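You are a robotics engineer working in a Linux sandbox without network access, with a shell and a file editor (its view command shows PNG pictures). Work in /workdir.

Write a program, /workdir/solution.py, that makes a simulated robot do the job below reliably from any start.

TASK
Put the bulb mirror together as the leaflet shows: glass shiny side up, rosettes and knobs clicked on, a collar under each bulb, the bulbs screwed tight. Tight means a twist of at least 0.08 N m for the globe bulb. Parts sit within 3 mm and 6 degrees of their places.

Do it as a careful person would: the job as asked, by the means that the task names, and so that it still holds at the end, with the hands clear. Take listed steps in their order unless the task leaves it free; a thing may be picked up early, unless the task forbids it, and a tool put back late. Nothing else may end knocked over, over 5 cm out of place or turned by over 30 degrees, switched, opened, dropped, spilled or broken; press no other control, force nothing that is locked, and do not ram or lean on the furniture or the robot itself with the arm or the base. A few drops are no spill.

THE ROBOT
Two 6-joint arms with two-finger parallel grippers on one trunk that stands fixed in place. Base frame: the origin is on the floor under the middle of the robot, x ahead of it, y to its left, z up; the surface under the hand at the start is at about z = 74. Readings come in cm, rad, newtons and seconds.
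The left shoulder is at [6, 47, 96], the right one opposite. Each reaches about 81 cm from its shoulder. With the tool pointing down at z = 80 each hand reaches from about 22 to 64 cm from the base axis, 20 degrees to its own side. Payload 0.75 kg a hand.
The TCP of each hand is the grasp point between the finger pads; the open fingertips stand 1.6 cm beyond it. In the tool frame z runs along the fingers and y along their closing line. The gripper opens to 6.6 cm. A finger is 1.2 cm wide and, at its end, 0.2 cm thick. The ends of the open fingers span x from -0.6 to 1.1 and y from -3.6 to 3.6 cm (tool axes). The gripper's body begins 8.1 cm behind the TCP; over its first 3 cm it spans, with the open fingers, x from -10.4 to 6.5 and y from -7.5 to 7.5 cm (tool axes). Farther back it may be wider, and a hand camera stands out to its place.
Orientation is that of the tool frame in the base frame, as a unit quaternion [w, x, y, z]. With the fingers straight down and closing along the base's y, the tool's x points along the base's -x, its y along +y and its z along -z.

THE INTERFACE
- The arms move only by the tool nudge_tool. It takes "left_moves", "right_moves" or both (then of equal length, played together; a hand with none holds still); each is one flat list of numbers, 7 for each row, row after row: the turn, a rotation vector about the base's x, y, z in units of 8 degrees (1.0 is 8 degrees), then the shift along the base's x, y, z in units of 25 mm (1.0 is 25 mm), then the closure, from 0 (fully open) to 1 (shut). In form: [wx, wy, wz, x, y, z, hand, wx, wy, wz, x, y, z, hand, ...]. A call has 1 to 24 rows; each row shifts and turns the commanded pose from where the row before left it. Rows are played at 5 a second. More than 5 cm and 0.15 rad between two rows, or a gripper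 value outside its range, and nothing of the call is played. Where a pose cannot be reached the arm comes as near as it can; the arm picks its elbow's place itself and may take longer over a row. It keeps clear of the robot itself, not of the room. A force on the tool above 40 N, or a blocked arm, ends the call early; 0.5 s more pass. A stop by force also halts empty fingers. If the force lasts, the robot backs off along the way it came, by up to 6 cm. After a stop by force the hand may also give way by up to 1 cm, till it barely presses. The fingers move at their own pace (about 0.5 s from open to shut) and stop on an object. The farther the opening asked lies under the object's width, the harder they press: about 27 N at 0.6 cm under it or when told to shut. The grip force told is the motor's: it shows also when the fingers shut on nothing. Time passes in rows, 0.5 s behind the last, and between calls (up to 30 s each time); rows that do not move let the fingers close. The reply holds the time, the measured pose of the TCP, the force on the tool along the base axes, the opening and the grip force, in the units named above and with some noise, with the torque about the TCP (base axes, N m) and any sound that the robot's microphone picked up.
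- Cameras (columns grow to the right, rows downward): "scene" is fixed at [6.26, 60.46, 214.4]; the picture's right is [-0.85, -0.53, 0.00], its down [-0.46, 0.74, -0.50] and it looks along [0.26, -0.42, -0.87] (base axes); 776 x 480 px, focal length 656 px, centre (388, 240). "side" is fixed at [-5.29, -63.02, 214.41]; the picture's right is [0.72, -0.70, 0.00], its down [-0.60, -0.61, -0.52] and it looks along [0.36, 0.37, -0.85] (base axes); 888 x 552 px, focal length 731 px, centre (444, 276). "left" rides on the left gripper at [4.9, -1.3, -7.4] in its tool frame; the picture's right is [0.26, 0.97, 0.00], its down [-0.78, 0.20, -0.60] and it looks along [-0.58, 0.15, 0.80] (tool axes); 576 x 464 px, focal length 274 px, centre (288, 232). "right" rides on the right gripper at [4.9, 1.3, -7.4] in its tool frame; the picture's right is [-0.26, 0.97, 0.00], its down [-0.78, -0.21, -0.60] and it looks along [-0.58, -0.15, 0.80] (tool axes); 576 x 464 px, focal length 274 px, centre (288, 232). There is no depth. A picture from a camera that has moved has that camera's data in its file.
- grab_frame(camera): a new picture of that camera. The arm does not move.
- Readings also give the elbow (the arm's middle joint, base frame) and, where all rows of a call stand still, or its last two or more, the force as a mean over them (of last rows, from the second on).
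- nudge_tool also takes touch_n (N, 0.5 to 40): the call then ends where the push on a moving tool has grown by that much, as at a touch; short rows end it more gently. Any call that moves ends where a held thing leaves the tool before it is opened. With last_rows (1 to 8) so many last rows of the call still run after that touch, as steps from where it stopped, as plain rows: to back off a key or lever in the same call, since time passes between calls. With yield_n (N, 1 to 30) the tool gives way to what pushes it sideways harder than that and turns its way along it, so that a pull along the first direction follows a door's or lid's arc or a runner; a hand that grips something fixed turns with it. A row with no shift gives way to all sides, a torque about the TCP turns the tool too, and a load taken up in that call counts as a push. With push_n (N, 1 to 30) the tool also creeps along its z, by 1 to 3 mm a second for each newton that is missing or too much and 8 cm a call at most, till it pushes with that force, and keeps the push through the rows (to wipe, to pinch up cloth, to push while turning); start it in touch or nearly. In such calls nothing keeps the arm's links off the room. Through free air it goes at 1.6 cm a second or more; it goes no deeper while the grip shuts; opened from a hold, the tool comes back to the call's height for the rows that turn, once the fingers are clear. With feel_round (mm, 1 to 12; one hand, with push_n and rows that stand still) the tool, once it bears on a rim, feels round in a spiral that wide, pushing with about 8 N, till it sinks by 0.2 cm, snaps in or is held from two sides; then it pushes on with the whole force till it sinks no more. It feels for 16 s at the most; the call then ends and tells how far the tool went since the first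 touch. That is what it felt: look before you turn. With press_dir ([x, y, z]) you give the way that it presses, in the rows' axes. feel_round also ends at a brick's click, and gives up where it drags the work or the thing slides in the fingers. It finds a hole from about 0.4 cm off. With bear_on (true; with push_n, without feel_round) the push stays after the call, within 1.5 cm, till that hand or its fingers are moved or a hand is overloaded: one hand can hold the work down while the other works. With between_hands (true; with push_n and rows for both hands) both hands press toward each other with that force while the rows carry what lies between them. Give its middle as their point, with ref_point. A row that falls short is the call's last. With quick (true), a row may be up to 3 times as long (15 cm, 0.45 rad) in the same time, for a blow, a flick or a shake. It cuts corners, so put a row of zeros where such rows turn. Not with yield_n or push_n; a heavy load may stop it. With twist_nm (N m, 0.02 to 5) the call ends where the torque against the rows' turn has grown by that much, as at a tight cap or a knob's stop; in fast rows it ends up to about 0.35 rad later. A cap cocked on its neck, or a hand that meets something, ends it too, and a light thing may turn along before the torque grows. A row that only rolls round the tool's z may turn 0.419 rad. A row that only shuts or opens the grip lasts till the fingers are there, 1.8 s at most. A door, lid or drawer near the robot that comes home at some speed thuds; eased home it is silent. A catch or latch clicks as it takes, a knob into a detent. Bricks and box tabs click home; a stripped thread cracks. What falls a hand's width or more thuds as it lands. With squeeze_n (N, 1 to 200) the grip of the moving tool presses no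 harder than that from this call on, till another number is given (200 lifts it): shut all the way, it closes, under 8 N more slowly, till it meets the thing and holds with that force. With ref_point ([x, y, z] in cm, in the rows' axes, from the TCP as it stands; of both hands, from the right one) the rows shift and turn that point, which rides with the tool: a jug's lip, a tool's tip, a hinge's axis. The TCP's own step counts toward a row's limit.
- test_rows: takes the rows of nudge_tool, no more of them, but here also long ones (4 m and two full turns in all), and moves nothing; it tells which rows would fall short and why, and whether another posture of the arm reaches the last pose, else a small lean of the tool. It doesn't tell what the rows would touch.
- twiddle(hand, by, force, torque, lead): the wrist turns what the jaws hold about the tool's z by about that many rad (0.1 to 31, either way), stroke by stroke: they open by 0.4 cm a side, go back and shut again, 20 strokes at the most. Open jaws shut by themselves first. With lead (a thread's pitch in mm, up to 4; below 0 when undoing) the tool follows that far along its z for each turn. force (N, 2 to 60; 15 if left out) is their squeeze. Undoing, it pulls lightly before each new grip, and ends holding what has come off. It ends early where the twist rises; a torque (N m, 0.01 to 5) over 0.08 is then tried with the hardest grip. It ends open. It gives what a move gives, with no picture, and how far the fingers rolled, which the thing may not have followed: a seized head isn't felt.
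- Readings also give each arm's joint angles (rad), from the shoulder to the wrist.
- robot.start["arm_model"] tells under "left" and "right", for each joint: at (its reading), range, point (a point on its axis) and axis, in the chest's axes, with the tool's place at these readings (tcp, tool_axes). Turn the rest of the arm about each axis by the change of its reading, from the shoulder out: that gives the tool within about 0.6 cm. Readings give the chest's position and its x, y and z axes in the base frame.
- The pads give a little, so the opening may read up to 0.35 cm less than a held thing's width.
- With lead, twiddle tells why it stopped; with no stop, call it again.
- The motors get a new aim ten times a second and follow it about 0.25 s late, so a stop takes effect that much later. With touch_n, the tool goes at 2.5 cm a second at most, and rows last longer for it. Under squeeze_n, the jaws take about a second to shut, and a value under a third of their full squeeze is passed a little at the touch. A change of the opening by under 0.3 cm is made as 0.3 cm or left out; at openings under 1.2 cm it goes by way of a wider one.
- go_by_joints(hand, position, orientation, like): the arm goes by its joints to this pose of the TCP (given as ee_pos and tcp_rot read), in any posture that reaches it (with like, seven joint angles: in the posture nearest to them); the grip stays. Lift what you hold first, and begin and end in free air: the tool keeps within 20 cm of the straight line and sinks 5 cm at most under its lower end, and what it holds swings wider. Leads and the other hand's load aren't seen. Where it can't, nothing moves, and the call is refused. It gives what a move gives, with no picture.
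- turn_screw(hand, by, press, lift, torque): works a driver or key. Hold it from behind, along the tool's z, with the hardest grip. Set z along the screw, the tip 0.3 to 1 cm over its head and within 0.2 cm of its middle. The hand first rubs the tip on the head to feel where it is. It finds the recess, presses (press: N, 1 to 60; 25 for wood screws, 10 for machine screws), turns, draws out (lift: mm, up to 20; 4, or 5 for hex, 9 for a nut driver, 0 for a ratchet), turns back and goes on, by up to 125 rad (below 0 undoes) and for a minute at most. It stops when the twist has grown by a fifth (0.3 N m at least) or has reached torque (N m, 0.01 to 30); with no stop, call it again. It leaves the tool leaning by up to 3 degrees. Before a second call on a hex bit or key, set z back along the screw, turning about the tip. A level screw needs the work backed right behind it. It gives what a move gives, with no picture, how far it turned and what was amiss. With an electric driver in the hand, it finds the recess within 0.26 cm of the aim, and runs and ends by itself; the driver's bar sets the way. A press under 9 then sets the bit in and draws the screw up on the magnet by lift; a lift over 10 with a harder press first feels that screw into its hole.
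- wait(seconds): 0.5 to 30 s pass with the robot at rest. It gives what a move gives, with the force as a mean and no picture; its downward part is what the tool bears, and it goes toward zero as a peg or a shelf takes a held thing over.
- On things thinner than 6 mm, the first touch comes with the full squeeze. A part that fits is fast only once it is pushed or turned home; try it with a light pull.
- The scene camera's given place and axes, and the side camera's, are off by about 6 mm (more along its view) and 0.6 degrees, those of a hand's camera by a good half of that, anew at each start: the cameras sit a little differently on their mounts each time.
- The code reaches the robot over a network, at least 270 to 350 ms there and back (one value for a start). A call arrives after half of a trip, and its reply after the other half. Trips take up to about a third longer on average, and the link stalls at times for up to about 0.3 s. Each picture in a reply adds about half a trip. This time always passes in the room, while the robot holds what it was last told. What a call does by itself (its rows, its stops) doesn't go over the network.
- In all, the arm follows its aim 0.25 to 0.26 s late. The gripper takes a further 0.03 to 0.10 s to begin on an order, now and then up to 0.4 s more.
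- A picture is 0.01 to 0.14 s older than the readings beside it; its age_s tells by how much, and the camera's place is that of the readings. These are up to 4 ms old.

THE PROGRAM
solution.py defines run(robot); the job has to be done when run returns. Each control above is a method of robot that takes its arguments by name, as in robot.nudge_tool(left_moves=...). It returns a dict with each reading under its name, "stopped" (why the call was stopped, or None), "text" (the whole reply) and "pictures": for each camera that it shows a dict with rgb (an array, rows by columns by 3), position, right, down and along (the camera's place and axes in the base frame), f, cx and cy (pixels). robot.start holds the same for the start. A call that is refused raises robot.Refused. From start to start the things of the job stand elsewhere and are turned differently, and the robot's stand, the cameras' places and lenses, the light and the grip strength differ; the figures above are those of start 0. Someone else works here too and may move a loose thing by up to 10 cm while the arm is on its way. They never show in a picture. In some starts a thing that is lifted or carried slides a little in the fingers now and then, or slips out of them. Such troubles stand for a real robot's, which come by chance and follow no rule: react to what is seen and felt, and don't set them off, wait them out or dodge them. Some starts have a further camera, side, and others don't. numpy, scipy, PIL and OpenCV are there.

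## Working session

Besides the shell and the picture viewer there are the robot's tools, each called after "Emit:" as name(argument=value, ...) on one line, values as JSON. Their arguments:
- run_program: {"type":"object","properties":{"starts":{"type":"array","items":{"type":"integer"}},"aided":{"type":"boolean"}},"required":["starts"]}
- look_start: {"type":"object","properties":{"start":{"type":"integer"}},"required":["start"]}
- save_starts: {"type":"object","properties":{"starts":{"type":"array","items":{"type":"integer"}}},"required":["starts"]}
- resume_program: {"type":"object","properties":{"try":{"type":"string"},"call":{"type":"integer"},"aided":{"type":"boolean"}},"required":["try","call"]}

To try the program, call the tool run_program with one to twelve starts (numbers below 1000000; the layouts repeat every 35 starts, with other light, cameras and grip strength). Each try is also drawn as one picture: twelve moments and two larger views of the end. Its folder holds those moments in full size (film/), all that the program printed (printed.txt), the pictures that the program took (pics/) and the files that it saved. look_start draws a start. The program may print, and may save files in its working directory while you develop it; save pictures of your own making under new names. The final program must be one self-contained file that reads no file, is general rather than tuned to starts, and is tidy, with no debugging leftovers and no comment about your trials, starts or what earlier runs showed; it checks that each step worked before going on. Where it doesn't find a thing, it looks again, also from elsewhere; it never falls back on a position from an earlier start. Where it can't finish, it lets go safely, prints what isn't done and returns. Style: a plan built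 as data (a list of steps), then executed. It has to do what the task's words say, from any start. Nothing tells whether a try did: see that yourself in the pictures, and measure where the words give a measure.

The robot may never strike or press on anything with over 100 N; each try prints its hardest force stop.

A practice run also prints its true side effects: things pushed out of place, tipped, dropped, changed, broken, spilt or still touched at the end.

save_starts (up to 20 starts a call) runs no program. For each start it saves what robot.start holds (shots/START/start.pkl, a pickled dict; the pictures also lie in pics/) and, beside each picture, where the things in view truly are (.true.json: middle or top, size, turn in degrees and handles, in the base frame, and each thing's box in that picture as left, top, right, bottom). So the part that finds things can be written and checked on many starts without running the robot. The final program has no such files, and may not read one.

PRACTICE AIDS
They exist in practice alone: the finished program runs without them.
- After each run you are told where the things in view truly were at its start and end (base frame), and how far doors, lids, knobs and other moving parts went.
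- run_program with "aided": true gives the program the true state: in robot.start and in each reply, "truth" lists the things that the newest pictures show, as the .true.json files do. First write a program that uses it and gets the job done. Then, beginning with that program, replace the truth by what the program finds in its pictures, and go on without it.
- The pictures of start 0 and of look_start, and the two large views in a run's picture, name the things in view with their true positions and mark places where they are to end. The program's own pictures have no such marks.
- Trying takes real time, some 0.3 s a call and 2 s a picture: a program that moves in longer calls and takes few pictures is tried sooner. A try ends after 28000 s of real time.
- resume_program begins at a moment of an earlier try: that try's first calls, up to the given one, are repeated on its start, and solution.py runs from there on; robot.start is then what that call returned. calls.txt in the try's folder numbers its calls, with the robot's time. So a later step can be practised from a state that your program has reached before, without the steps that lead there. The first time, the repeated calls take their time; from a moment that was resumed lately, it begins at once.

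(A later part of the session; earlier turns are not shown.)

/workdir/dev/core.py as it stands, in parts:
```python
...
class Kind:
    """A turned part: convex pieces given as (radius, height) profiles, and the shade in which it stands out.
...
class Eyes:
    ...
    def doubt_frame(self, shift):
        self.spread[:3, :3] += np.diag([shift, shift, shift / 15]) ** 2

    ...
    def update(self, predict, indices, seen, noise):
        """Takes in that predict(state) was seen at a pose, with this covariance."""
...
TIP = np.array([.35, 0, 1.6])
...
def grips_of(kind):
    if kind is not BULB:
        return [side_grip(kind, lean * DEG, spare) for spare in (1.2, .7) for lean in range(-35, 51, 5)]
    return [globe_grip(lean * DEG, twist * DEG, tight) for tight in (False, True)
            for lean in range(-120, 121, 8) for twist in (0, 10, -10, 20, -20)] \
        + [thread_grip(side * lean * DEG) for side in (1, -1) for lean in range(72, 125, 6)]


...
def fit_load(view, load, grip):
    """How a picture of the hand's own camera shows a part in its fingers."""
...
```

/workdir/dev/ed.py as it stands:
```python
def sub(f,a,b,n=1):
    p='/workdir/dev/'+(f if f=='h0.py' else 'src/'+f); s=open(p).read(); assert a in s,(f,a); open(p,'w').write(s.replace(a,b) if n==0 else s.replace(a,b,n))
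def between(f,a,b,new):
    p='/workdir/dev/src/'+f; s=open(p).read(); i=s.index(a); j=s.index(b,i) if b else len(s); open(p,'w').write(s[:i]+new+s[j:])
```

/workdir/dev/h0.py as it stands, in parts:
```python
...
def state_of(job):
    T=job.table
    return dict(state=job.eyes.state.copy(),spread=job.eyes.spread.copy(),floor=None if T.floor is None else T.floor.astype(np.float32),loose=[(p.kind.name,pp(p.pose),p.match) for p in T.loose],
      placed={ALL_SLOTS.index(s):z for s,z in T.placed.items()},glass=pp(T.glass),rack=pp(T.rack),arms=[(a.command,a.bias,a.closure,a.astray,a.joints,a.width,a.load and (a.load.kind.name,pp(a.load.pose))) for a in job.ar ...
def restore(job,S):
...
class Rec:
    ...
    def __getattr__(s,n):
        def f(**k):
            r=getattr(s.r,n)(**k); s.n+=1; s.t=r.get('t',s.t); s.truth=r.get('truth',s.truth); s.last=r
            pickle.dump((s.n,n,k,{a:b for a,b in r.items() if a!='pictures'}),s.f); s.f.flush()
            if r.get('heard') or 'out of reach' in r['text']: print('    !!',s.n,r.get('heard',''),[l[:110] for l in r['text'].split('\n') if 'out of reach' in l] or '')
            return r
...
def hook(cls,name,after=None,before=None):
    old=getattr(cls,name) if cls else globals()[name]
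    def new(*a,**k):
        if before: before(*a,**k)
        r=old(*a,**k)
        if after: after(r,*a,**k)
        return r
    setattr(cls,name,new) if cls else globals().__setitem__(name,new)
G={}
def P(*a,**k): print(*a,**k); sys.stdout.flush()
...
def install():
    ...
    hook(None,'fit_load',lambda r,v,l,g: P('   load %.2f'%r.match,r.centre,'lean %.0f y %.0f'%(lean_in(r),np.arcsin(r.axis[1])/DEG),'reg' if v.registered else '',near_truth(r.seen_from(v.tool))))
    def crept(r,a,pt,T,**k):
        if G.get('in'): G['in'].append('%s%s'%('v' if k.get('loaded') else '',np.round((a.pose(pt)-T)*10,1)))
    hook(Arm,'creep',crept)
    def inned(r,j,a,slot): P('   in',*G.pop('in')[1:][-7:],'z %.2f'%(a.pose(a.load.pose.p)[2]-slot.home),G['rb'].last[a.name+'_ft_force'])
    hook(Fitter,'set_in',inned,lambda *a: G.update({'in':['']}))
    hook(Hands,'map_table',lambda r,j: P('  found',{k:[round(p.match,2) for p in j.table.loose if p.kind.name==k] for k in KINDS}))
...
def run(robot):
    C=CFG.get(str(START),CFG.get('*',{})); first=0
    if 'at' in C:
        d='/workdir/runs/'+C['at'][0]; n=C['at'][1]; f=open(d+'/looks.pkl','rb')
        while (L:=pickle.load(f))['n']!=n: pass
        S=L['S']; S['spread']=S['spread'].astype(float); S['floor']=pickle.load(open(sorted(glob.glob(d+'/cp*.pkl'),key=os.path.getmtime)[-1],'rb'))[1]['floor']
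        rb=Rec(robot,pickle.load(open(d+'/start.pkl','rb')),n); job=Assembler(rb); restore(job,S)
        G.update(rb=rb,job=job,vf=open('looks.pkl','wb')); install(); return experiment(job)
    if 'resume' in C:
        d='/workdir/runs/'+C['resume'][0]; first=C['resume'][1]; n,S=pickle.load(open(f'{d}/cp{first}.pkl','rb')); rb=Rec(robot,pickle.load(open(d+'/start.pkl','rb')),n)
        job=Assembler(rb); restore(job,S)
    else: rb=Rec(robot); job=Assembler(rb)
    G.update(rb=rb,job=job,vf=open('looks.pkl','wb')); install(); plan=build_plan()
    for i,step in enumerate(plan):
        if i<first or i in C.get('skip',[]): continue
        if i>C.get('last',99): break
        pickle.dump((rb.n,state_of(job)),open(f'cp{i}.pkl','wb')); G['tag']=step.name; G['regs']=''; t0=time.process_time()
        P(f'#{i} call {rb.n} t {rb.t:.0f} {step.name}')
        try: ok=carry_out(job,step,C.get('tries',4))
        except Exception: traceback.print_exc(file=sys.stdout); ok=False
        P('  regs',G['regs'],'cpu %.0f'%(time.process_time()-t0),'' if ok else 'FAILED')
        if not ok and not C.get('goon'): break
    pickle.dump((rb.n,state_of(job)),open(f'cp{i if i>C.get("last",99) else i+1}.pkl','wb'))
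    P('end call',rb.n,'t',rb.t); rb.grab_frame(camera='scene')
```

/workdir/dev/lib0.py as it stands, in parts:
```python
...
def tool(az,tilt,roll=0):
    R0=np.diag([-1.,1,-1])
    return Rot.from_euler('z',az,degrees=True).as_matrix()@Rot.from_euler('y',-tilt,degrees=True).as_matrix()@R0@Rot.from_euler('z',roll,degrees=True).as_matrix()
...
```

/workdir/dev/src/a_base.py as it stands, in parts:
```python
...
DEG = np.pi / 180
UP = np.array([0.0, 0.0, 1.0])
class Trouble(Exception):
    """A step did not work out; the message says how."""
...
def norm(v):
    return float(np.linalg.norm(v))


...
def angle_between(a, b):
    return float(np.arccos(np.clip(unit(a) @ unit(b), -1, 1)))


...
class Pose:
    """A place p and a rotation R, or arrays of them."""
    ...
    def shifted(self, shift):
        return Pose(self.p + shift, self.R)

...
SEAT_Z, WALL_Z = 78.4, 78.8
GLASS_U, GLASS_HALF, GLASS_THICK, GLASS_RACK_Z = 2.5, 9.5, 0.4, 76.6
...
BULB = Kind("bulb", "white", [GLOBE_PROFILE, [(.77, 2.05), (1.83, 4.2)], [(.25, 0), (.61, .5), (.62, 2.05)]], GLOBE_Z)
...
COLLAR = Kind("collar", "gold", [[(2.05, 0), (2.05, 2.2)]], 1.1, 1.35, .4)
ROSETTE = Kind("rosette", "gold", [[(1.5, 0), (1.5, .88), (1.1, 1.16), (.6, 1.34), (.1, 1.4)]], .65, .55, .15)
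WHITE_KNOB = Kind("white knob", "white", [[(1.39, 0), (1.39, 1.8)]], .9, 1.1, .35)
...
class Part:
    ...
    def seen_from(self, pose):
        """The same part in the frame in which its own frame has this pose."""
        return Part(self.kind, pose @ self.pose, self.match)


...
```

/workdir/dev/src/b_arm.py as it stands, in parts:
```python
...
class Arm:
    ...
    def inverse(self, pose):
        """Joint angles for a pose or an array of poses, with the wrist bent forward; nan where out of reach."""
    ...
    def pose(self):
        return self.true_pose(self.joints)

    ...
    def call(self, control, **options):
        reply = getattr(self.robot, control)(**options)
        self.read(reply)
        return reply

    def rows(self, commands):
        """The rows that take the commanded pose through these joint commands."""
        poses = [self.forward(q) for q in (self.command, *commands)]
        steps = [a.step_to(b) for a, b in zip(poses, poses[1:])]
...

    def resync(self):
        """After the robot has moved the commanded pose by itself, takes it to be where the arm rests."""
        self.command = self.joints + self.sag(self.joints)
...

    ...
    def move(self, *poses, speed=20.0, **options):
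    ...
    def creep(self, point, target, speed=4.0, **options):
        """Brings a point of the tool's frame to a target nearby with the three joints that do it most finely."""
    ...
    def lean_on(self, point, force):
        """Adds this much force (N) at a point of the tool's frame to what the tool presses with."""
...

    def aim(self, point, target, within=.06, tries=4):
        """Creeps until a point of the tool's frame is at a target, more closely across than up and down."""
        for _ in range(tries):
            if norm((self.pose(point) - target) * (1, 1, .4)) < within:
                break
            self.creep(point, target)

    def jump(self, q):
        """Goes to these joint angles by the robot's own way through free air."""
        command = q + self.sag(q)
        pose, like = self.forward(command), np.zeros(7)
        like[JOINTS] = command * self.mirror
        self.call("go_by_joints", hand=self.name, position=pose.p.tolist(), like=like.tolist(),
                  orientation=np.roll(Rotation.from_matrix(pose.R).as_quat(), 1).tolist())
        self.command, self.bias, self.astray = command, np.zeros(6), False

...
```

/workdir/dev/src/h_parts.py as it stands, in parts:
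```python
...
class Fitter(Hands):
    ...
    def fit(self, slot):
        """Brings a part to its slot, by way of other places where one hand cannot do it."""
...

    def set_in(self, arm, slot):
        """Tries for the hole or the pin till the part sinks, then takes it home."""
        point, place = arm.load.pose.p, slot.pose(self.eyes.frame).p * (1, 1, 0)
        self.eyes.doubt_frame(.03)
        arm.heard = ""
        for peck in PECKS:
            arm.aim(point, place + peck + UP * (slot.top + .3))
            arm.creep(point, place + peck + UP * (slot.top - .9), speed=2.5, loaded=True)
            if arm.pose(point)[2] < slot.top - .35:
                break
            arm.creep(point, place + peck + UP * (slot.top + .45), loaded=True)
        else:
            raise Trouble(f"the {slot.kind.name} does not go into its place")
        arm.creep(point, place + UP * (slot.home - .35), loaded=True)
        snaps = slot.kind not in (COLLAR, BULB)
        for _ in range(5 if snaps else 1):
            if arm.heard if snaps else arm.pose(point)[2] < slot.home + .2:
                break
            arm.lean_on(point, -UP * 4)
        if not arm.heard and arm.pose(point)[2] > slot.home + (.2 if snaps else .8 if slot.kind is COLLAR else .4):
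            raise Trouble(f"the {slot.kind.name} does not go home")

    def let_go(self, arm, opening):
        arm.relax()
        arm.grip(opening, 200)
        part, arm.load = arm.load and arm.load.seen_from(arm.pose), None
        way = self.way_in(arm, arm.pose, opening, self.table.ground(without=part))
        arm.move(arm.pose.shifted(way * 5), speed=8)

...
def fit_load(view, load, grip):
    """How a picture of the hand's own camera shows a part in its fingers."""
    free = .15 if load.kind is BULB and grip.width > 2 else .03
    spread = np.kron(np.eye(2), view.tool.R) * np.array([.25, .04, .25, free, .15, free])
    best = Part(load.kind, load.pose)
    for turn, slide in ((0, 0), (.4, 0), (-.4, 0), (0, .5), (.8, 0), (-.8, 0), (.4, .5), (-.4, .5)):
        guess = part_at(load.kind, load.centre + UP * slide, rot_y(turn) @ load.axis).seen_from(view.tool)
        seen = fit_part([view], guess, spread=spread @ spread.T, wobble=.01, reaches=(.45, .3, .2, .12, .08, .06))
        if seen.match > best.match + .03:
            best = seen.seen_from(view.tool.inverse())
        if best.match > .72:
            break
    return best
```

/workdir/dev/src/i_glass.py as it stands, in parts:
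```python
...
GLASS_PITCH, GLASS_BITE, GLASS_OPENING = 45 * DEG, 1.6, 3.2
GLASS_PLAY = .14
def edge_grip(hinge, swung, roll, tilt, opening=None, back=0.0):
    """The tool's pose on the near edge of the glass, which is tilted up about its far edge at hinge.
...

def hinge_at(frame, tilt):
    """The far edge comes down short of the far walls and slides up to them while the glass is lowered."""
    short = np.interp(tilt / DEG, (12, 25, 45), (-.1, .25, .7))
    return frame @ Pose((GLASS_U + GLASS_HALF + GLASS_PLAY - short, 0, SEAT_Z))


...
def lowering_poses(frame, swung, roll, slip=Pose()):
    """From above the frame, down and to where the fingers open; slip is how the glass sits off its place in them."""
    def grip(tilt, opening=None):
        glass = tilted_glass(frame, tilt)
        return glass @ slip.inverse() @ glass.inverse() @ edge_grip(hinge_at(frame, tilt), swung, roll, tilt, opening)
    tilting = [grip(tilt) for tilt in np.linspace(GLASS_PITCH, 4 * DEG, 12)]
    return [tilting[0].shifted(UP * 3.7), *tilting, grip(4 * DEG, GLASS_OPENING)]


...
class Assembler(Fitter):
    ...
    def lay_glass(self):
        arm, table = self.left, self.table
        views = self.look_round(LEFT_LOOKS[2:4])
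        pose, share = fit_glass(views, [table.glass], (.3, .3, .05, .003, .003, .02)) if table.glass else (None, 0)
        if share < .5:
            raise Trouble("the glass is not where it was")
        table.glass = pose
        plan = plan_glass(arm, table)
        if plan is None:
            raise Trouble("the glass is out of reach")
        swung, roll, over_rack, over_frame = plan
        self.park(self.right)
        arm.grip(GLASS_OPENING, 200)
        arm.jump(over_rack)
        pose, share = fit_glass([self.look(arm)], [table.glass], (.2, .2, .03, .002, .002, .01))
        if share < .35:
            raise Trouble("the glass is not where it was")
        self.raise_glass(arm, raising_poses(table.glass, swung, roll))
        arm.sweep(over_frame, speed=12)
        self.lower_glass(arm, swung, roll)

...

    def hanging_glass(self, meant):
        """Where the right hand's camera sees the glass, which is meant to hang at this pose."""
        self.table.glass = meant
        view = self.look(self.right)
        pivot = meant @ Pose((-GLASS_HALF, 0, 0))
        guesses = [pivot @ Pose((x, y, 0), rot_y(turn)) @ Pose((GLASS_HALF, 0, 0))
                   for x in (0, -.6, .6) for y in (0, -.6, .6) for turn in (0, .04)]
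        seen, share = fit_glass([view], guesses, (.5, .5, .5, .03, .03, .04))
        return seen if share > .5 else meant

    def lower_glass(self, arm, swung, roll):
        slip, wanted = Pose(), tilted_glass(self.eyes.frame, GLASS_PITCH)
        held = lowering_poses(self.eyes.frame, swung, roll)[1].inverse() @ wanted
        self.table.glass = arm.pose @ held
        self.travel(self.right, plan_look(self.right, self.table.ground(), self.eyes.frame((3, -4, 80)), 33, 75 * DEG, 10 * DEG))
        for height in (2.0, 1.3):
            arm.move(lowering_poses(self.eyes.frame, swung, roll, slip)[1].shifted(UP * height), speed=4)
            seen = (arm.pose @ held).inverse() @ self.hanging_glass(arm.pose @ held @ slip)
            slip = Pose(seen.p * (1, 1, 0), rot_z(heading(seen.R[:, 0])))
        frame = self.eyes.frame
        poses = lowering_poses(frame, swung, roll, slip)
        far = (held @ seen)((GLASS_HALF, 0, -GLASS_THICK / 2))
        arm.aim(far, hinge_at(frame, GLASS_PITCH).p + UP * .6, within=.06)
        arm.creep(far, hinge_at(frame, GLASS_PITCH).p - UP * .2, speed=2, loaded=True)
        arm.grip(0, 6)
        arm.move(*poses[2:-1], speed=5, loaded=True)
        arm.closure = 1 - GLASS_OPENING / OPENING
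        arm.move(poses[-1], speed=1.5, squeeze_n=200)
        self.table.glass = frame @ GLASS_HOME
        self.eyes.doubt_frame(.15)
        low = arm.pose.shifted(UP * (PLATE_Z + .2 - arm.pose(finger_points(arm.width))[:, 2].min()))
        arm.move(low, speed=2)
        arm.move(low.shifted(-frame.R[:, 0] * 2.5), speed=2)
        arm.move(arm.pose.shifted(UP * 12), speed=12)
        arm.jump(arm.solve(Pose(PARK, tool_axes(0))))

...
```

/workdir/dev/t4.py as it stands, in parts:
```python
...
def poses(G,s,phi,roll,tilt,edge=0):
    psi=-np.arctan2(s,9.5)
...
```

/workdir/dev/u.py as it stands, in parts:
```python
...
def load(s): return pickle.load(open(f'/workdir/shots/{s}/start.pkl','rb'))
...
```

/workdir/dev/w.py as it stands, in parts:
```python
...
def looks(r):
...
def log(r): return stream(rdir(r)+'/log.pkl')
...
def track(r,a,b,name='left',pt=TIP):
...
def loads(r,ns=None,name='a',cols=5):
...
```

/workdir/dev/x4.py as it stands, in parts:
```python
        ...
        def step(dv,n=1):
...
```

```bash
cd /workdir/dev; python3 - <<'EOF'
from ed import *
between('i_glass.py','def hinge_at','    tilting = [grip(tilt) for tilt in np.linspace(GLASS_PITCH, 4','''def lowering_poses(frame, swung, roll):
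    """The far edge comes down short of the far walls and slides up to them while the glass is lowered."""
    def grip(tilt, opening=None):
        short = np.interp(tilt / DEG, (12, 25, 45), (-.1, .25, .8))
        return edge_grip(frame @ Pose((GLASS_U + GLASS_HALF + GLASS_PLAY - short, 0, SEAT_Z)), swung, roll, tilt, opening)
''')
sub('i_glass.py',"self.lower_glass(arm, swung, roll)","self.lower_glass(arm, lowering_poses(self.eyes.frame, swung, roll))")
between('i_glass.py','    def hanging_glass','        arm.closure = 1 - GLASS_OPENING','''    def lower_glass(self, arm, poses):
        frame = self.eyes.frame
        arm.move(poses[0], poses[1].shifted(UP * 1.6), speed=4)
        arm.aim(TIP, poses[1](TIP) + UP * 1.2, within=.12)
        arm.move(poses[1], speed=2, loaded=True)
        arm.grip(0, 7)
        for first, last in ((2, 4), (4, 6), (6, 9), (9, 11), (11, 13)):
            arm.move(*poses[first:last], speed=4)
        arm.aim(TIP, poses[-2](TIP), within=.15)
''')
sub('b_arm.py',"def aim(self, point, target, within=.06, tries=4):","def aim(self, point, target, within=.15, tries=2):")
sub('b_arm.py','''    def jump(self, q):''','''    def feel(self, width_mm, force):
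        """Feels round for a hole or a pin below the load, and pushes down into it with this force."""
        reply = self.call("nudge_tool", **{self.name + "_moves": self.rows([self.command] * 3).ravel().tolist()},
                          feel_round=width_mm, push_n=force, press_dir=[0, 0, -1])
        self.heard += reply.get("heard", "")
        self.resync()

    def jump(self, q):''')
sub('a_base.py',"[[(1.5, 0), (1.5, .88), (1.1, 1.16), (.6, 1.34), (.1, 1.4)]]","[[(1.5, 0), (1.5, .9), (1.4, 1.09), (1.15, 1.25), (.7, 1.38), (.1, 1.44)]]")
between('h_parts.py','PECKS =','ALL_SLOTS','')
between('h_parts.py','    def set_in','    def let_go','''    def set_in(self, arm, slot):
        """Lowers the part onto its pin or into its hole, feeling for that if need be, and takes it home."""
        point, place = arm.load.pose.p, slot.pose(self.eyes.frame).p * (1, 1, 0)
        snaps = slot.kind not in (COLLAR, BULB)
        arm.heard = ""

        def height():
            return arm.pose(point)[2]

        arm.aim(point, place + UP * (slot.top + .35))
        arm.creep(point, place + UP * (slot.top - .9), speed=2, loaded=True)
        self.eyes.doubt_frame(.05)
        if height() > slot.top - .3:
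            arm.feel(4, 10 if snaps else 4)
            self.eyes.doubt_frame(.15)
        if height() > slot.top - .3 and not arm.heard:
            raise Trouble(f"the {slot.kind.name} does not go into its place")
        if height() > slot.home + .25:
            arm.creep(point, arm.pose(point) * (1, 1, 0) + UP * (slot.home - .35), loaded=True)
        for _ in range(5 if snaps else 1):
            if arm.heard if snaps else height() < slot.home + .2:
                break
            arm.lean_on(point, -UP * 4)
        if not arm.heard and height() > slot.home + (.2 if snaps else .8 if slot.kind is COLLAR else .4):
            raise Trouble(f"the {slot.kind.name} does not go home")

''')
sub('h_parts.py','''        if seen.match > best.match + .03:
            best = seen.seen_from(view.tool.inverse())
        if best.match > .72:
            break
    return best''','''        seen = seen.seen_from(view.tool.inverse())
        fits.append((seen.match - .3 * angle_between(seen.axis, load.axis) - .1 * norm(seen.centre - load.centre), seen))
        if seen.match > .7 and len(fits) == 1:
            break
    return max(fits, key=lambda fit: fit[0])[1]''')
sub('h_parts.py',"    best = Part(load.kind, load.pose)\n","    fits = []\n")
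sub('h0.py',"""    def crept(r,a,pt,T,**k):
        if G.get('in'): G['in'].append('%s%s'%('v' if k.get('loaded') else '',np.round((a.pose(pt)-T)*10,1)))
    hook(Arm,'creep',crept)
    def inned(r,j,a,slot): P('   in',*G.pop('in')[1:][-7:],'z %.2f'%(a.pose(a.load.pose.p)[2]-slot.home),G['rb'].last[a.name+'_ft_force'])
    hook(Fitter,'set_in',inned,lambda *a: G.update({'in':['']}))""","""    def at_slot(tag):
        def f(r,a,*x,**k):
            if G.get('in'): P(' %s%s'%(tag,np.round(((G['job'].eyes.frame.inverse()@a.pose)(a.load.pose.p)-(*G['in'].at,G['in'].home))*10,1)),(str(G['rb'].last['stopped'])[29:60] if tag=='F' else ''),end='')
        return f
    hook(Arm,'creep',at_slot('c')); hook(Arm,'feel',at_slot('F')); hook(Arm,'lean_on',at_slot('L'))
    def inned(r,j,a,slot): G['in']=None; P(' F',G['rb'].last[a.name+'_ft_force'][2],a.heard)
    hook(Fitter,'set_in',inned,lambda j,a,slot: (G.update({'in':slot}),P('   in',end='')))""")
sub('h0.py',"if r.get('heard') or 'out","if r.get('heard','snap')!='snap' or 'out")
sub('h0.py',"G['tag']=step.name;","G['tag']=step.name; G['in']=None;")
EOF
echo '{"*":{"last":14,"tries":1}}' > cfg.json; python3 build.py h0; python3 -c "import core"
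```

```text
(no output)
```

Emit:
run_program(starts=[35,36], aided=true)

```text
start 35: the program ran to its end; ended at 733 s after 384 calls; force stops 0; side effects: none; picture: runs/023_start35/film.png
truly, at the start (base frame, cm): bulb mirror frame middle [45.3, -5.1, 76.8], turned -90.0 degrees; square looking glass middle [51.3, 26.0, 76.8], turned -91.0 degrees; bulb collar middle [37.4, -28.8, 75.9], turned -65.0 degrees; bulb collar middle [40.8, -37.5, 75.9], turned -90.0 degrees; bulb collar middle [42.6, -44.1, 75.9], turned -21.0 degrees; bulb collar middle [28.5, -28.8, 75.6], turned 130.0 degrees; bulb collar middle [29.6, -37.5, 75.9], turned 6.0 degrees; bulb collar middle [32.3, -45.0, 75.9], turned 160.0 degrees; globe bulb middle [52.6, -30.1, 76.5], turned -165.0 degrees; globe bulb middle [64.8, -34.4, 75.7], turned -179.0 degrees; globe bulb middle [62.7, -48.1, 76.0], turned 160.0 degrees; globe bulb middle [46.4, -27.2, 76.2], turned -97.0 degrees; globe bulb middle [49.8, -37.5, 78.6], turned -90.0 degrees; globe bulb middle [49.8, -44.1, 78.6], turned -90.0 degrees; corner rosette middle [35.3, 35.7, 75.5], turned -165.0 degrees; corner rosette middle [33.7, 28.3, 75.5], turned -169.0 degrees
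truly, at the end (base frame, cm): bulb mirror frame middle [45.3, -5.1, 76.8], turned -90.0 degrees; square looking glass middle [47.8, -5.2, 78.6], turned -90.0 degrees; bulb collar middle [56.3, 9.7, 78.3], turned -15.0 degrees; bulb collar middle [47.9, 9.7, 78.3], turned -30.0 degrees; bulb collar middle [56.4, -19.9, 78.3], turned -7.0 degrees; bulb collar middle [39.3, -19.8, 78.3], turned 161.0 degrees; bulb collar middle [39.3, 9.7, 78.3], turned -106.0 degrees; bulb collar middle [47.9, -19.9, 78.3], turned -174.0 degrees; globe bulb middle [52.6, -30.1, 76.5], turned -165.0 degrees; globe bulb middle [64.8, -34.4, 75.7], turned -179.0 degrees; globe bulb middle [62.7, -48.1, 76.0], turned 160.0 degrees; globe bulb middle [46.4, -27.2, 76.2], turned -92.0 degrees; globe bulb middle [49.8, -37.5, 78.6], turned -90.0 degrees; globe bulb middle [49.8, -44.1, 78.6], turned -90.0 degrees; corner rosette middle [37.7, -15.2, 79.5], turned -81.0 degrees; corner rosette middle [37.7, 5.0, 79.5], turned 101.0 degrees
uth[ 0 -1  2] t0
   load 0.87 [0.31 0.03 0.82] lean 4 y -0   truth[0 0 2] t0
   load 0.80 [0.32 0.02 0.86] lean 4 y 0 reg  truth[0 0 2] t1
   load 0.70 [0.36 0.03 0.72] lean 3 y 0 reg  truth[-1  0  3] t1
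   in c[-0.4 -1.3 11.2]  c[ 0.4 -1.1  2. ]  F 9.0 
  regs --++ cpu 2 
#11 call 287 t 568 slip on the collar at (2.5, 14.8)
  hop right [ 40.89 -37.58  75.9 ]  lean 0 open 5.3 -> [33.53 -5.18 77.22] cost 3.1 @287
   again [-0.27  0.18  1.72] 0  truth[0 0 2] t0
   load 0.94 [0.45 0.02 0.91] lean -1 y -0   truth[0 0 1] t0
   load 0.89 [0.45 0.03 0.88] lean -1 y -0 reg  truth[-1 -1  2] t1
  hop left [33.63 -5.04 78.32]  lean 10 open 5.3 -> goal cost 0.1 @302
   again [0.27 1.77 2.46] 0  truth[-1  1  3] t0
   load 0.72 [ 0.56 -0.02  1.05] lean 9 y 1 reg  truth[-2  1  2] t1
   load 0.73 [ 0.58 -0.01  1.06] lean 10 y -0 reg  truth[-2  1  2] t1
   load 0.81 [ 0.58 -0.02  0.96] lean 9 y -0 reg  truth[-2  1  2] t1
   in c[ 0.   0.4 27.2]  c[-0.7  1.1 13.9]  c[-1.   0.4  2.8]  L[-0.6  0.2  2.1]  F 10.6 
  regs --+++++ cpu 3 
#12 call 323 t 630 slip on the collar at (2.5, -14.8)
  hop right [ 32.36 -45.03  75.9 ]  lean -5 open 5.3 -> goal cost 0.0 @323
   again [ 0.35 -0.71  1.27] 0  truth[ 0 -1  1] t0
   load 0.86 [0.27 0.04 0.75] lean -6 y 1   truth[0 0 2] t0
   load 0.84 [0.31 0.03 0.65] lean -6 y 1 reg  truth[-1  0  2] t1
   load 0.86 [0.31 0.03 0.67] lean -6 y 1 reg  truth[-1  0  3] t1
   in c[ 0.3 -0.4 25.2]  c[ 0.3  0.2 14.5]  c[1.2 0.4 0.8]  F 8.8 
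  regs --++ cpu 1 
#13 call 342 t 663 slip on the collar at (-6.0, 14.8)
  hop right [ 29.75 -37.57  75.9 ]  lean -30 open 5.3 -> goal cost 1.4 @342
   again [ 0.14 -0.25  1.02] 0  truth[ 1 -1  1] t0
   load 0.80 [0.48 0.03 0.89] lean -31 y 2   truth[0 0 3] t1
   load 0.86 [0.44 0.03 0.9 ] lean -29 y 3 reg  truth[-1 -1  3] t2
   load 0.90 [0.41 0.02 0.77] lean -36 y 4 reg  truth[-1 -2  3] t3
   in c[-0.4 -1.6 21.5]  c[-0.5 -1.2 22.7]  c[-0.4 -0.7 16.2]  c[0.  0.4 4.1]  L[0.3 0.8 3.6]  F 8.9 
  regs --++ cpu 1 
#14 call 363 t 699 slip on the collar at (-6.0, -14.8)
  hop right [ 28.46 -28.95  75.91] [-0.05 -0.11  0.99] lean -10 open 5.3 -> goal cost 0.1 @363
   again [-0.85  1.11  0.93] 5  truth[-2  0  4] t17
   load 0.63 [0.31 0.07 1.37] lean -13 y 4 reg  truth[-1 -1  2] t15
   load 0.75 [ 0.34 -0.01  1.49] lean -12 y 8   truth[-1  0  3] t5
   load 0.75 [ 0.36 -0.02  1.48] lean -13 y 8   truth[ 0 -1  3] t1
   in c[-0.4 -1.3 13.5]  c[-0.4 -1.2  3.3]  L[-0.4 -1.2  3.2]  F 14.6 
  regs ++-- cpu 1 
end call 383 t 732.4

start 36: the program ran to its end; ended at 186 s after 96 calls; force stops 0; side effects: vanity glass is still touched; picture: runs/023_start36/film.png
truly, at the start (base frame, cm): bulb mirror frame middle [43.0, -4.7, 76.8], turned -89.0 degrees; square looking glass middle [50.5, 26.3, 76.8], turned -90.0 degrees; bulb collar middle [40.8, -30.9, 75.9], turned -90.0 degrees; bulb collar middle [42.3, -38.3, 75.9], turned 90.0 degrees; bulb collar middle [37.9, -45.6, 75.9], turned -157.0 degrees; bulb collar middle [33.8, -30.9, 75.9], turned -90.0 degrees; bulb collar middle [33.8, -37.5, 75.9], turned -90.0 degrees; bulb collar middle [29.1, -44.8, 75.8], turned 43.0 degrees; globe bulb middle [67.2, -32.0, 75.7], turned -107.0 degrees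; globe bulb middle [58.5, -40.1, 77.2], turned -54.0 degrees; globe bulb middle [58.0, -51.6, 75.7], turned -134.0 degrees; globe bulb middle [49.8, -30.9, 78.6], turned -90.0 degrees; globe bulb middle [49.8, -37.5, 78.6], turned -90.0 degrees; globe bulb middle [54.0, -51.5, 75.7], turned -163.0 degrees; corner rosette middle [35.9, 35.7, 75.5], turned -66.0 degrees; corner rosette middle [37.4, 28.9, 75.5], turned -90.0 degrees
truly, at the end (base frame, cm): bulb mirror frame middle [43.1, -4.7, 76.8], turned -89.0 degrees; square looking glass middle [45.7, -4.0, 81.6], turned -93.0 degrees; bulb collar middle [40.8, -30.9, 75.9], turned -90.0 degrees; bulb collar middle [42.3, -38.3, 75.9], turned 90.0 degrees; bulb collar middle [37.9, -45.6, 75.9], turned -157.0 degrees; bulb collar middle [33.8, -30.9, 75.9], turned -90.0 degrees; bulb collar middle [33.8, -37.5, 75.9], turned -90.0 degrees; bulb collar middle [29.1, -44.8, 75.8], turned 43.0 degrees; globe bulb middle [67.2, -32.0, 75.7], turned -107.0 degrees; globe bulb middle [58.5, -40.1, 77.2], turned -54.0 degrees; globe bulb middle [58.0, -51.6, 75.7], turned -134.0 degrees; globe bulb middle [49.8, -30.9, 78.6], turned -90.0 degrees; globe bulb middle [49.8, -37.5, 78.6], turned -90.0 degrees; globe bulb middle [54.0, -51.5, 75.7], turned -163.0 degrees; corner rosette middle [35.8, 35.7, 75.5], turned -66.0 degrees; corner rosette middle [37.3, 29.0, 75.5], turned -90.0 degrees
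#0 call 0 t 0 calibrate the cameras
  regs  cpu 3 
#1 call 10 t 12 find the frame
  regs ++++++++++++ cpu 2 
#2 call 37 t 52 map the table
  glass [ 7.93 30.87 76.8 ] [ 0.12 -0.05 -1.  ] 0.85 [([43.0, -4.7, 76.8], -89.0, 0), ([50.5, 26.3, 76.8], -90.0, 0)]
  found {'bulb': [0.92, 0.89, 0.89, 0.87, 0.83, 0.79], 'collar': [0.96, 0.92, 0.92, 0.89, 0.88, 0.83], 'rosette': [0.98, 0.95, 0.95, 0.95], 'white knob': [0.67], 'orange knob': [0.74], 'stand': [0.92, 0.68, 0.55, 0.53, 0.34]}
  regs ++++--+-+---+ cpu 6 
#3 call 65 t 111 lay the glass
  glass [ 7.93 30.87 76.81] [ 0.17 -0.06 -0.94] 0.95 [([43.0, -4.7, 76.8], -89.0, 0), ([50.5, 26.3, 76.8], -90.0, 0)]
  glassplan (np.float64(0.17453292519943295), -1.5707963267948966, array([-0.86,  0.26,  2.28, -1.84, -0.75, -0.55]), array([-1.19,  1.05,  0.4 , -2.4 , -1.61,  0.3 ]))
  glass [ 7.99 30.76 76.77] [ 0.12  0.06 -0.78] 0.79 [([43.0, -4.7, 76.8], -89.0, 0), ([50.5, 26.3, 76.8], -90.0, 0)]
lay the glass: stopped in row 4 (left hand): the held thing left the tool; the commanded pose is now the measured one
  regs ++- cpu 1 FAILED
end call 95 t 185.0
```

```bash
cd /workdir/dev; sed -n '/#3/,/#11/p' ../runs/023_start35/printed.txt | cut -c1-190; python3 -c "
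from w import *
track('23_35',80,100); print(); track('23_36',80,96)
print([(n,[(t['centre'],t['yaw'],t['tilt']) for t in r.get('truth',[]) if 'glass' in t['name']]) for n,c,k,r in log('23_36') if n>=73 and 'truth' in r][-18:])
"
```

```text
#3 call 65 t 115 lay the glass
  glass [ 5.97 31.09 76.82] [ 0.28 -0.08 -1.14] 0.98 [([45.3, -5.1, 76.8], -90.0, 0), ([51.3, 26.0, 76.8], -91.0, 0)]
  glassplan (np.float64(0.0), -1.5707963267948966, array([-0.78,  0.22,  2.34, -1.47, -0.51, -0.73]), array([-1.15,  0.86,  0.74, -2.38, -1.25,  0.24]))
  glass [ 6.02 31.02 76.8 ] [ 0.26 -0.01 -1.11] 0.74 [([45.3, -5.1, 76.8], -90.0, 0), ([51.3, 26.0, 76.8], -91.0, 0)]
  regs ++- cpu 1 
#4 call 97 t 196 seat the glass
  glass [ 2.1   0.34 78.8 ] [ 0.1   1.07 -1.81] 0.81 [([45.3, -5.1, 76.8], -90.0, 0), ([47.4, -4.8, 78.8], -92.0, 1)]
  glass [ 2.3   0.28 78.8 ] [ 0.14  1.08 -1.35] 0.80 [([45.3, -5.1, 76.8], -90.0, 0), ([47.6, -4.8, 78.8], -91.0, 1)]
  glass [ 2.52 -0.1  78.6 ] [-0.11  0.   -0.07] 0.78 [([45.3, -5.1, 76.8], -90.0, 0), ([47.8, -5.2, 78.6], -90.0, 0)]
  regs ++++++++++++ cpu 4 
#5 call 138 t 294 click on the rosette at (12.6, 10.1)
  hop left [38.01 18.32 75.45]  lean 30 open 4.2 -> goal cost 1.6 @138
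   again [-0.2  -0.74 -0.54] 0 
   load 0.78 [0.34 0.02 1.23] lean 34 y 0  
   load 0.86 [0.31 0.01 1.32] lean 33 y -0 reg 
   load 0.75 [0.3  0.01 1.36] lean 33 y -0 reg 
   in c[ 0.7 -0.9  0.7]  L[ 1.  -1.1  0.2]  L[ 0.6 -0.8 -1. ]  F 10.9 snap
  regs +-++ cpu 2 
#6 call 158 t 331 click on the rosette at (12.6, -10.1)
  hop left [38.11 23.61 75.45]  lean 5 open 4.2 -> [33.54  7.35 77.22] cost 4.1 @158
   again [ 0.26 -0.42  0.41] 0 
   load 0.92 [0.24 0.   0.99] lean 7 y 0 reg 
   load 0.87 [0.26 0.   0.96] lean 7 y 0 reg 
  hop right [33.77  7.2  77.87]  lean 15 open 4.2 -> goal cost 0.6 @173
   again [-0.28 -1.2   0.5 ] 0 
   load 0.89 [0.47 0.02 1.32] lean 16 y -0 reg 
   load 0.90 [0.46 0.02 1.35] lean 16 y -1 reg 
   load 0.92 [0.46 0.01 1.36] lean 16 y -1 reg 
   in c[-0.3 -1.   8.1]  c[0.3 0.5 1.7]  L[0.5 0.4 1.5]  L[-0.   0.1 -0. ]  F 10.7 snap
  regs +++++++ cpu 3 
#7 call 193 t 394 click on the rosette at (-7.6, 10.1)
  hop left [33.72 28.32 75.45]  lean 5 open 4.2 -> goal cost 0.5 @193
   again [-0.16 -0.34  0.34] 0  truth[0 0 1] t0
   load 0.91 [0.3  0.01 1.28] lean 6 y -0   truth[-1  0  1] t1
   load 0.91 [0.31 0.01 1.3 ] lean 6 y -1 reg  truth[0 0 1] t1
   load 0.92 [0.35 0.01 1.23] lean 7 y -1 reg  truth[-1  0  1] t1
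   in c[ 0.  -0.6  2.5]  L[ 0.3 -0.7  2.3]  L[ 0.1 -0.2  1. ]  F 13.5 snap
  regs --++ cpu 1 
#8 call 213 t 430 click on the rosette at (-7.6, -10.1)
  hop left [35.26 35.69 75.45]  lean 40 open 4.2 -> goal cost 2.6 @213
   again [-0.55 -0.41 -0.81] 0  truth[-1  0 -1] t0
   load 0.74 [0.27 0.03 1.6 ] lean 43 y 0   truth[-1 -1 -1] t1
   load 0.76 [0.32 0.02 1.6 ] lean 44 y 1 reg  truth[ 0  0 -1] t3
   load 0.74 [0.33 0.03 1.58] lean 44 y 1 reg  truth[0 0 0] t4
   in c[-0.5  1.2  8.8]  c[ 0.1 -1.5 12.3]  c[ 1.2 -1.4  6.2]  F[ 0.9 -0.8 -1.7]  it sank and bears again, or is F 2.9 snap
  regs --++ cpu 2 
#9 call 232 t 467 slip on the collar at (11.0, 14.8)
  hop right [ 37.47 -28.89  75.9 ]  lean 0 open 5.3 -> [33.65 -5.17 77.22] cost 3.4 @232
   again [-0.18  0.2   1.71] 0  truth[ 0 -1  2] t0
   load 0.85 [0.31 0.04 0.75] lean -1 y 1 reg  truth[-1  0  2] t0
   load 0.82 [0.34 0.04 0.66] lean -1 y 0 reg  truth[-1 -1  2] t1
  hop left [33.73 -5.14 78.32]  lean 20 open 5.3 -> goal cost 0.4 @248
   again [-0.42  2.1   1.85] 0  truth[-1  1  2] t0
   load 0.76 [ 0.45 -0.    1.06] lean 20 y 1 reg  truth[-1  1  2] t0
   load 0.83 [0.4  0.01 1.13] lean 19 y 0 reg  truth[-1  0  1] t1
   load 0.79 [0.4  0.01 1.13] lean 19 y 1 reg  truth[-1  0  1] t1
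   in c[-0.3 -0.7 25.2]  c[ 0.1  0.4 15.9]  c[-0.4  1.5  0.9]  F 3.4 
  regs +++++++ cpu 3 
#10 call 269 t 535 slip on the collar at (11.0, -14.8)
  hop right [ 42.71 -44.16  75.9 ]  lean 5 open 5.3 -> goal cost 0.1 @269
   again [-0.67 -0.47  1.88] 0  truth[ 0 -1  2] t0
   load 0.87 [0.31 0.03 0.82] lean 4 y -0   truth[0 0 2] t0
   load 0.80 [0.32 0.02 0.86] lean 4 y 0 reg  truth[0 0 2] t1
   load 0.70 [0.36 0.03 0.72] lean 3 y 0 reg  truth[-1  0  3] t1
   in c[-0.4 -1.3 11.2]  c[ 0.4 -1.1  2. ]  F 9.0 
  regs --++ cpu 2 
#11 call 287 t 568 slip on the collar at (2.5, 14.8)
80 n8 [ 2.94 31.26 93.63] z [ 0.69 -0.   -0.72] w0.37 q [-0.65  0.09  2.04 -2.22 -0.54  0.2 ] F [ 1.  0. -5.]  
81 n17 [-1.11 -0.23 94.42] z [ 0.7  -0.   -0.71] w0.37 q [-1.16  0.87  0.73 -2.4  -1.26  0.25] F [-4.  8. -4.]  
82 n9 [-0.76  0.1  92.14] z [ 0.71  0.   -0.71] w0.37 q [-1.15  0.87  0.81 -2.37 -1.2   0.19] F [ 2. -2. -2.]  
83 n2 [-0.83  0.02 92.17] z [ 0.71 -0.   -0.71] w0.37 q [-1.15  0.87  0.81 -2.36 -1.19  0.18] F [-1.  4. -4.]  
84 n7 [-0.86 -0.23 91.18] z [ 0.72 -0.01 -0.7 ] w0.37 q [-1.16  0.88  0.83 -2.34 -1.17  0.15] F [ 0. -2.  0.]  
85 n3 [-0.86 -0.28 91.08] z [ 0.72 -0.01 -0.7 ] w0.37 q [-1.16  0.88  0.82 -2.34 -1.17  0.15] F [ 0. -3.  0.]  
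86 n5 [-2.1  -0.48 89.55] z [ 0.72 -0.01 -0.7 ] w0.48 q [-1.18  0.87  0.89 -2.32 -1.14  0.09] F [ 3. -7. -2.]  
87 n8 [-3.49 -0.24 87.51] z [ 0.71 -0.01 -0.7 ] w0.65 q [-1.2   0.87  0.98 -2.3  -1.1   0.01] F [ 0.  0. -0.]  
88 n7 [-4.94 -0.43 83.99] z [ 0.71 -0.01 -0.71] w0.95 q [-1.23  0.9   1.03 -2.27 -1.06 -0.07] F [-2.  2.  1.]  
89 n6 [-5.43 -0.56 81.89] z [ 0.71 -0.01 -0.71] w1.16 q [-1.23  0.93  1.04 -2.26 -1.04 -0.11] F [-4. -2.  1.]  
90 n7 [-5.65 -0.48 79.11] z [ 0.7  -0.01 -0.71] w1.50 q [-1.24  0.98  1.04 -2.24 -1.01 -0.15] F [-5. -0.  1.]  
91 n5 [-5.64 -0.47 79.09] z [ 0.7  -0.01 -0.71] w1.50 q [-1.24  0.98  1.04 -2.24 -1.01 -0.15] F [-4. -4. -2.]  
92 n2 [-5.64 -0.45 79.03] z [ 0.7  -0.01 -0.71] w1.50 q [-1.24  0.98  1.05 -2.24 -1.01 -0.15] F [-5. -7. -3.]  
93 n8 [-4.33  0.58 79.08] z [ 0.7   0.01 -0.72] w3.26 q [-1.21  0.98  1.05 -2.25 -1.01 -0.13] F [-6. -2. -3.]  
94 n7 [-4.21  0.52 78.89] z [ 0.7   0.01 -0.72] w3.33 q [-1.21  0.98  1.05 -2.24 -1.   -0.14] F [-7.  1. -1.]  
95 n11 [-4.47  1.93 78.73] z [ 0.7   0.05 -0.71] w3.20 q [-1.21  0.96  1.1  -2.22 -1.02 -0.19] F [ 2. -7. -3.]  
96 n8 [-4.25  2.15 90.9 ] z [ 0.7   0.05 -0.71] w3.20 q [-1.2   0.77  1.04 -2.32 -1.19  0.02] F [ 0.  0. -2.]  
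98 n17 [-13.88   6.84  91.23] z [ 0.08 -0.03 -1.  ] w6.60 q [-1.08  0.57  1.18  0.07  1.33 -0.78] F [-4.  4.  0.]  
100 n9 [-0.43 14.57 89.23] z [ 0.03 -0.09 -1.  ] w6.60 q [-0.76  0.65  1.1  -0.04  1.3   0.43] F [-4.  4. -0.]  

80 n8 [ 4.89 31.32 93.85] z [ 0.68  0.17 -0.71] w0.36 q [-0.71  0.13  2.   -2.23 -0.82  0.09] F [ 0. -1. -6.]  
81 n17 [-1.2   0.25 94.62] z [ 0.69  0.17 -0.71] w0.36 q [-1.19  1.04  0.41 -2.42 -1.61  0.3 ] F [-2.  8. -5.]  
82 n6 [-0.83  0.26 92.16] z [ 0.69  0.17 -0.7 ] w0.36 q [-1.19  1.03  0.51 -2.4  -1.54  0.24] F [ 1. -4. -4.]  
83 n6 [-1.    0.03 91.65] z [ 0.7   0.17 -0.69] w0.36 q [-1.19  1.03  0.53 -2.39 -1.53  0.2 ] F [ 1. -6.  0.]  
84 n3 [-1.14 -0.08 91.48] z [ 0.71  0.17 -0.69] w0.40 q [-1.2   1.02  0.55 -2.39 -1.51  0.19] F [ 1. -9. -0.]  
85 n6 [-2.43 -0.17 89.91] z [ 0.71  0.16 -0.69] w0.46 q [-1.22  0.99  0.67 -2.38 -1.47  0.11] F [ 2. -7. -1.]  
86 n7 [-3.98 -0.25 87.35] z [ 0.7   0.16 -0.7 ] w0.63 q [-1.24  0.99  0.75 -2.39 -1.43  0.05] F [-2. -4.  2.]  
87 n8 [-5.23 -0.35 84.26] z [ 0.7   0.16 -0.7 ] w0.82 q [-1.26  1.01  0.82 -2.38 -1.38 -0.03] F [-4. -1.  1.]  
88 n7 [-5.81 -0.38 81.44] z [ 0.7   0.16 -0.7 ] w1.03 q [-1.27  1.04  0.84 -2.37 -1.35 -0.07] F [-6. -1.  0.]  
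89 n6 [-5.98 -0.36 79.22] z [ 0.69  0.16 -0.7 ] w1.24 q [-1.27  1.08  0.84 -2.37 -1.32 -0.1 ] F [-10.   2.   1.]  
90 n5 [-5.97 -0.36 79.12] z [ 0.69  0.16 -0.7 ] w1.24 q [-1.27  1.08  0.84 -2.37 -1.32 -0.1 ] F [-7. -9. -2.]  
91 n2 [-6.01 -0.22 78.88] z [ 0.69  0.16 -0.71] w1.29 q [-1.27  1.08  0.86 -2.37 -1.31 -0.11] F [-11.  -4.  -3.]  
92 n9 [-2.01  2.07 80.  ] z [ 0.69  0.22 -0.69] w3.13 q [-1.2   1.08  0.83 -2.35 -1.34 -0.08] F [-11.   6.   2.]  
93 n6 [-1.99  2.03 79.24] z [ 0.7   0.22 -0.68] w3.40 q [-1.2   1.1   0.83 -2.34 -1.34 -0.09] F [-12.   2.   5.]  
94 n10 [-2.34  2.8  79.2 ] z [ 0.7   0.23 -0.67] w3.36 q [-1.21  1.07  0.89 -2.32 -1.33 -0.14] F [ 2. -9.  0.]  
95 n8 [-2.04  3.47 83.03] z [ 0.69  0.25 -0.68] w3.19 q [-1.19  0.99  0.9  -2.35 -1.38 -0.08] F [ 2. -3. -1.]  
[(79, [([53.0, 26.5, 82.4], -91.0, 47)]), (80, [([53.0, 26.3, 87.8], -91.0, 47)]), (81, [([47.4, -4.8, 88.6], -90.0, 47)]), (82, [([48.2, -4.7, 85.7], -90.0, 47)]), (83, [([48.3, -4.9, 85.4], -89.0, 45)]), (84, [([48.3, -4.9, 85.4], -89.0, 44)]), (85, [([47.6, -5.0, 84.6], -89.0, 38)]), (86, [([46.8, -5.1, 83.3], -89.0, 28)]), (87, [([46.2, -5.1, 81.7], -89.0, 18)]), (88, [([45.8, -5.2, 80.3], -89.0, 9)]), (89, [([45.7, -5.1, 79.1], -89.0, 2)]), (90, [([45.7, -5.1, 79.1], -89.0, 2)]), (91, [([45.6, -5.1, 78.9], -89.0, 1)]), (92, [([45.9, -4.7, 80.2], -89.0, 10)]), (93, [([45.8, -4.7, 79.8], -89.0, 7)]), (94, [([45.5, -4.3, 79.7], -91.0, 7)]), (95, [([45.7, -4.0, 81.6], -93.0, 19)]), (96, [([45.7, -4.0, 81.6], -93.0, 19)])]
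```

```bash
cd /workdir/dev; cat >> w.py <<'EOF'
def truth_err(v,part):
    T=[t for t in (v.truth or []) if part.kind.name in t['name'] and 'frame' not in t['name'] and (part.kind.name!='bulb' or 'globe' in t['name'])]
    c=part.pose((0,0,part.kind.height/2)); t=min(T,key=lambda t:norm(t['centre']-c)); return (c-t['centre'])*10
EOF
cat > q4.py <<'EOF'
from w import *
V=[v for v in looks('23_35') if v.load and v.load.kind is COLLAR and v.n<363]
print([v.opening for v in V])
for R,H in ((2.05,2.2),(2.1,2.2),(2.13,2.2),(2.1,2.3),(2.1,2.1)):
    K=Kind('collar','gold',[[(R,0),(R,H)]],H/2,1.35,.4); out=[];E=[]
    for v in V:
        v.hidden[:]=False; s=fit_load(v,Part(K,v.load.pose),grips_of(COLLAR)[0]); out.append(s.match); e=truth_err(v,s.seen_from(v.tool)); E.append([*(v.tool.R.T@e),angle_between(v.tool.R@s.axis,UP)/DEG])
    print(R,H,'%.3f'%np.mean(out),np.mean(E,0),np.std(E,0))
loads('23_35',[v.n for v in V[::2]])
EOF
python3 q4.py
```

```text
[4.08, 4.08, 4.08, 4.08, 4.08, 4.08, 4.05, 4.05, 3.94, 3.94, 4.08, 4.08, 4.08, 4.11, 4.11, 4.11, 4.11, 4.08, 4.08]
2.05 2.2 0.822 [ 0.4  -0.32 -2.05  1.35] [0.55 0.34 0.73 1.48]
2.1 2.2 0.814 [-0.56 -0.41 -0.47  1.18] [0.54 0.44 0.62 1.46]
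2.13 2.2 0.815 [-1.15 -0.46  0.48  1.14] [0.54 0.52 0.59 1.51]
2.1 2.3 0.807 [-0.81 -0.4   0.16  1.5 ] [0.59 0.48 0.8  1.49]
2.1 2.1 0.819 [-0.33 -0.42 -1.08  1.38] [0.52 0.38 0.45 1.49]
```

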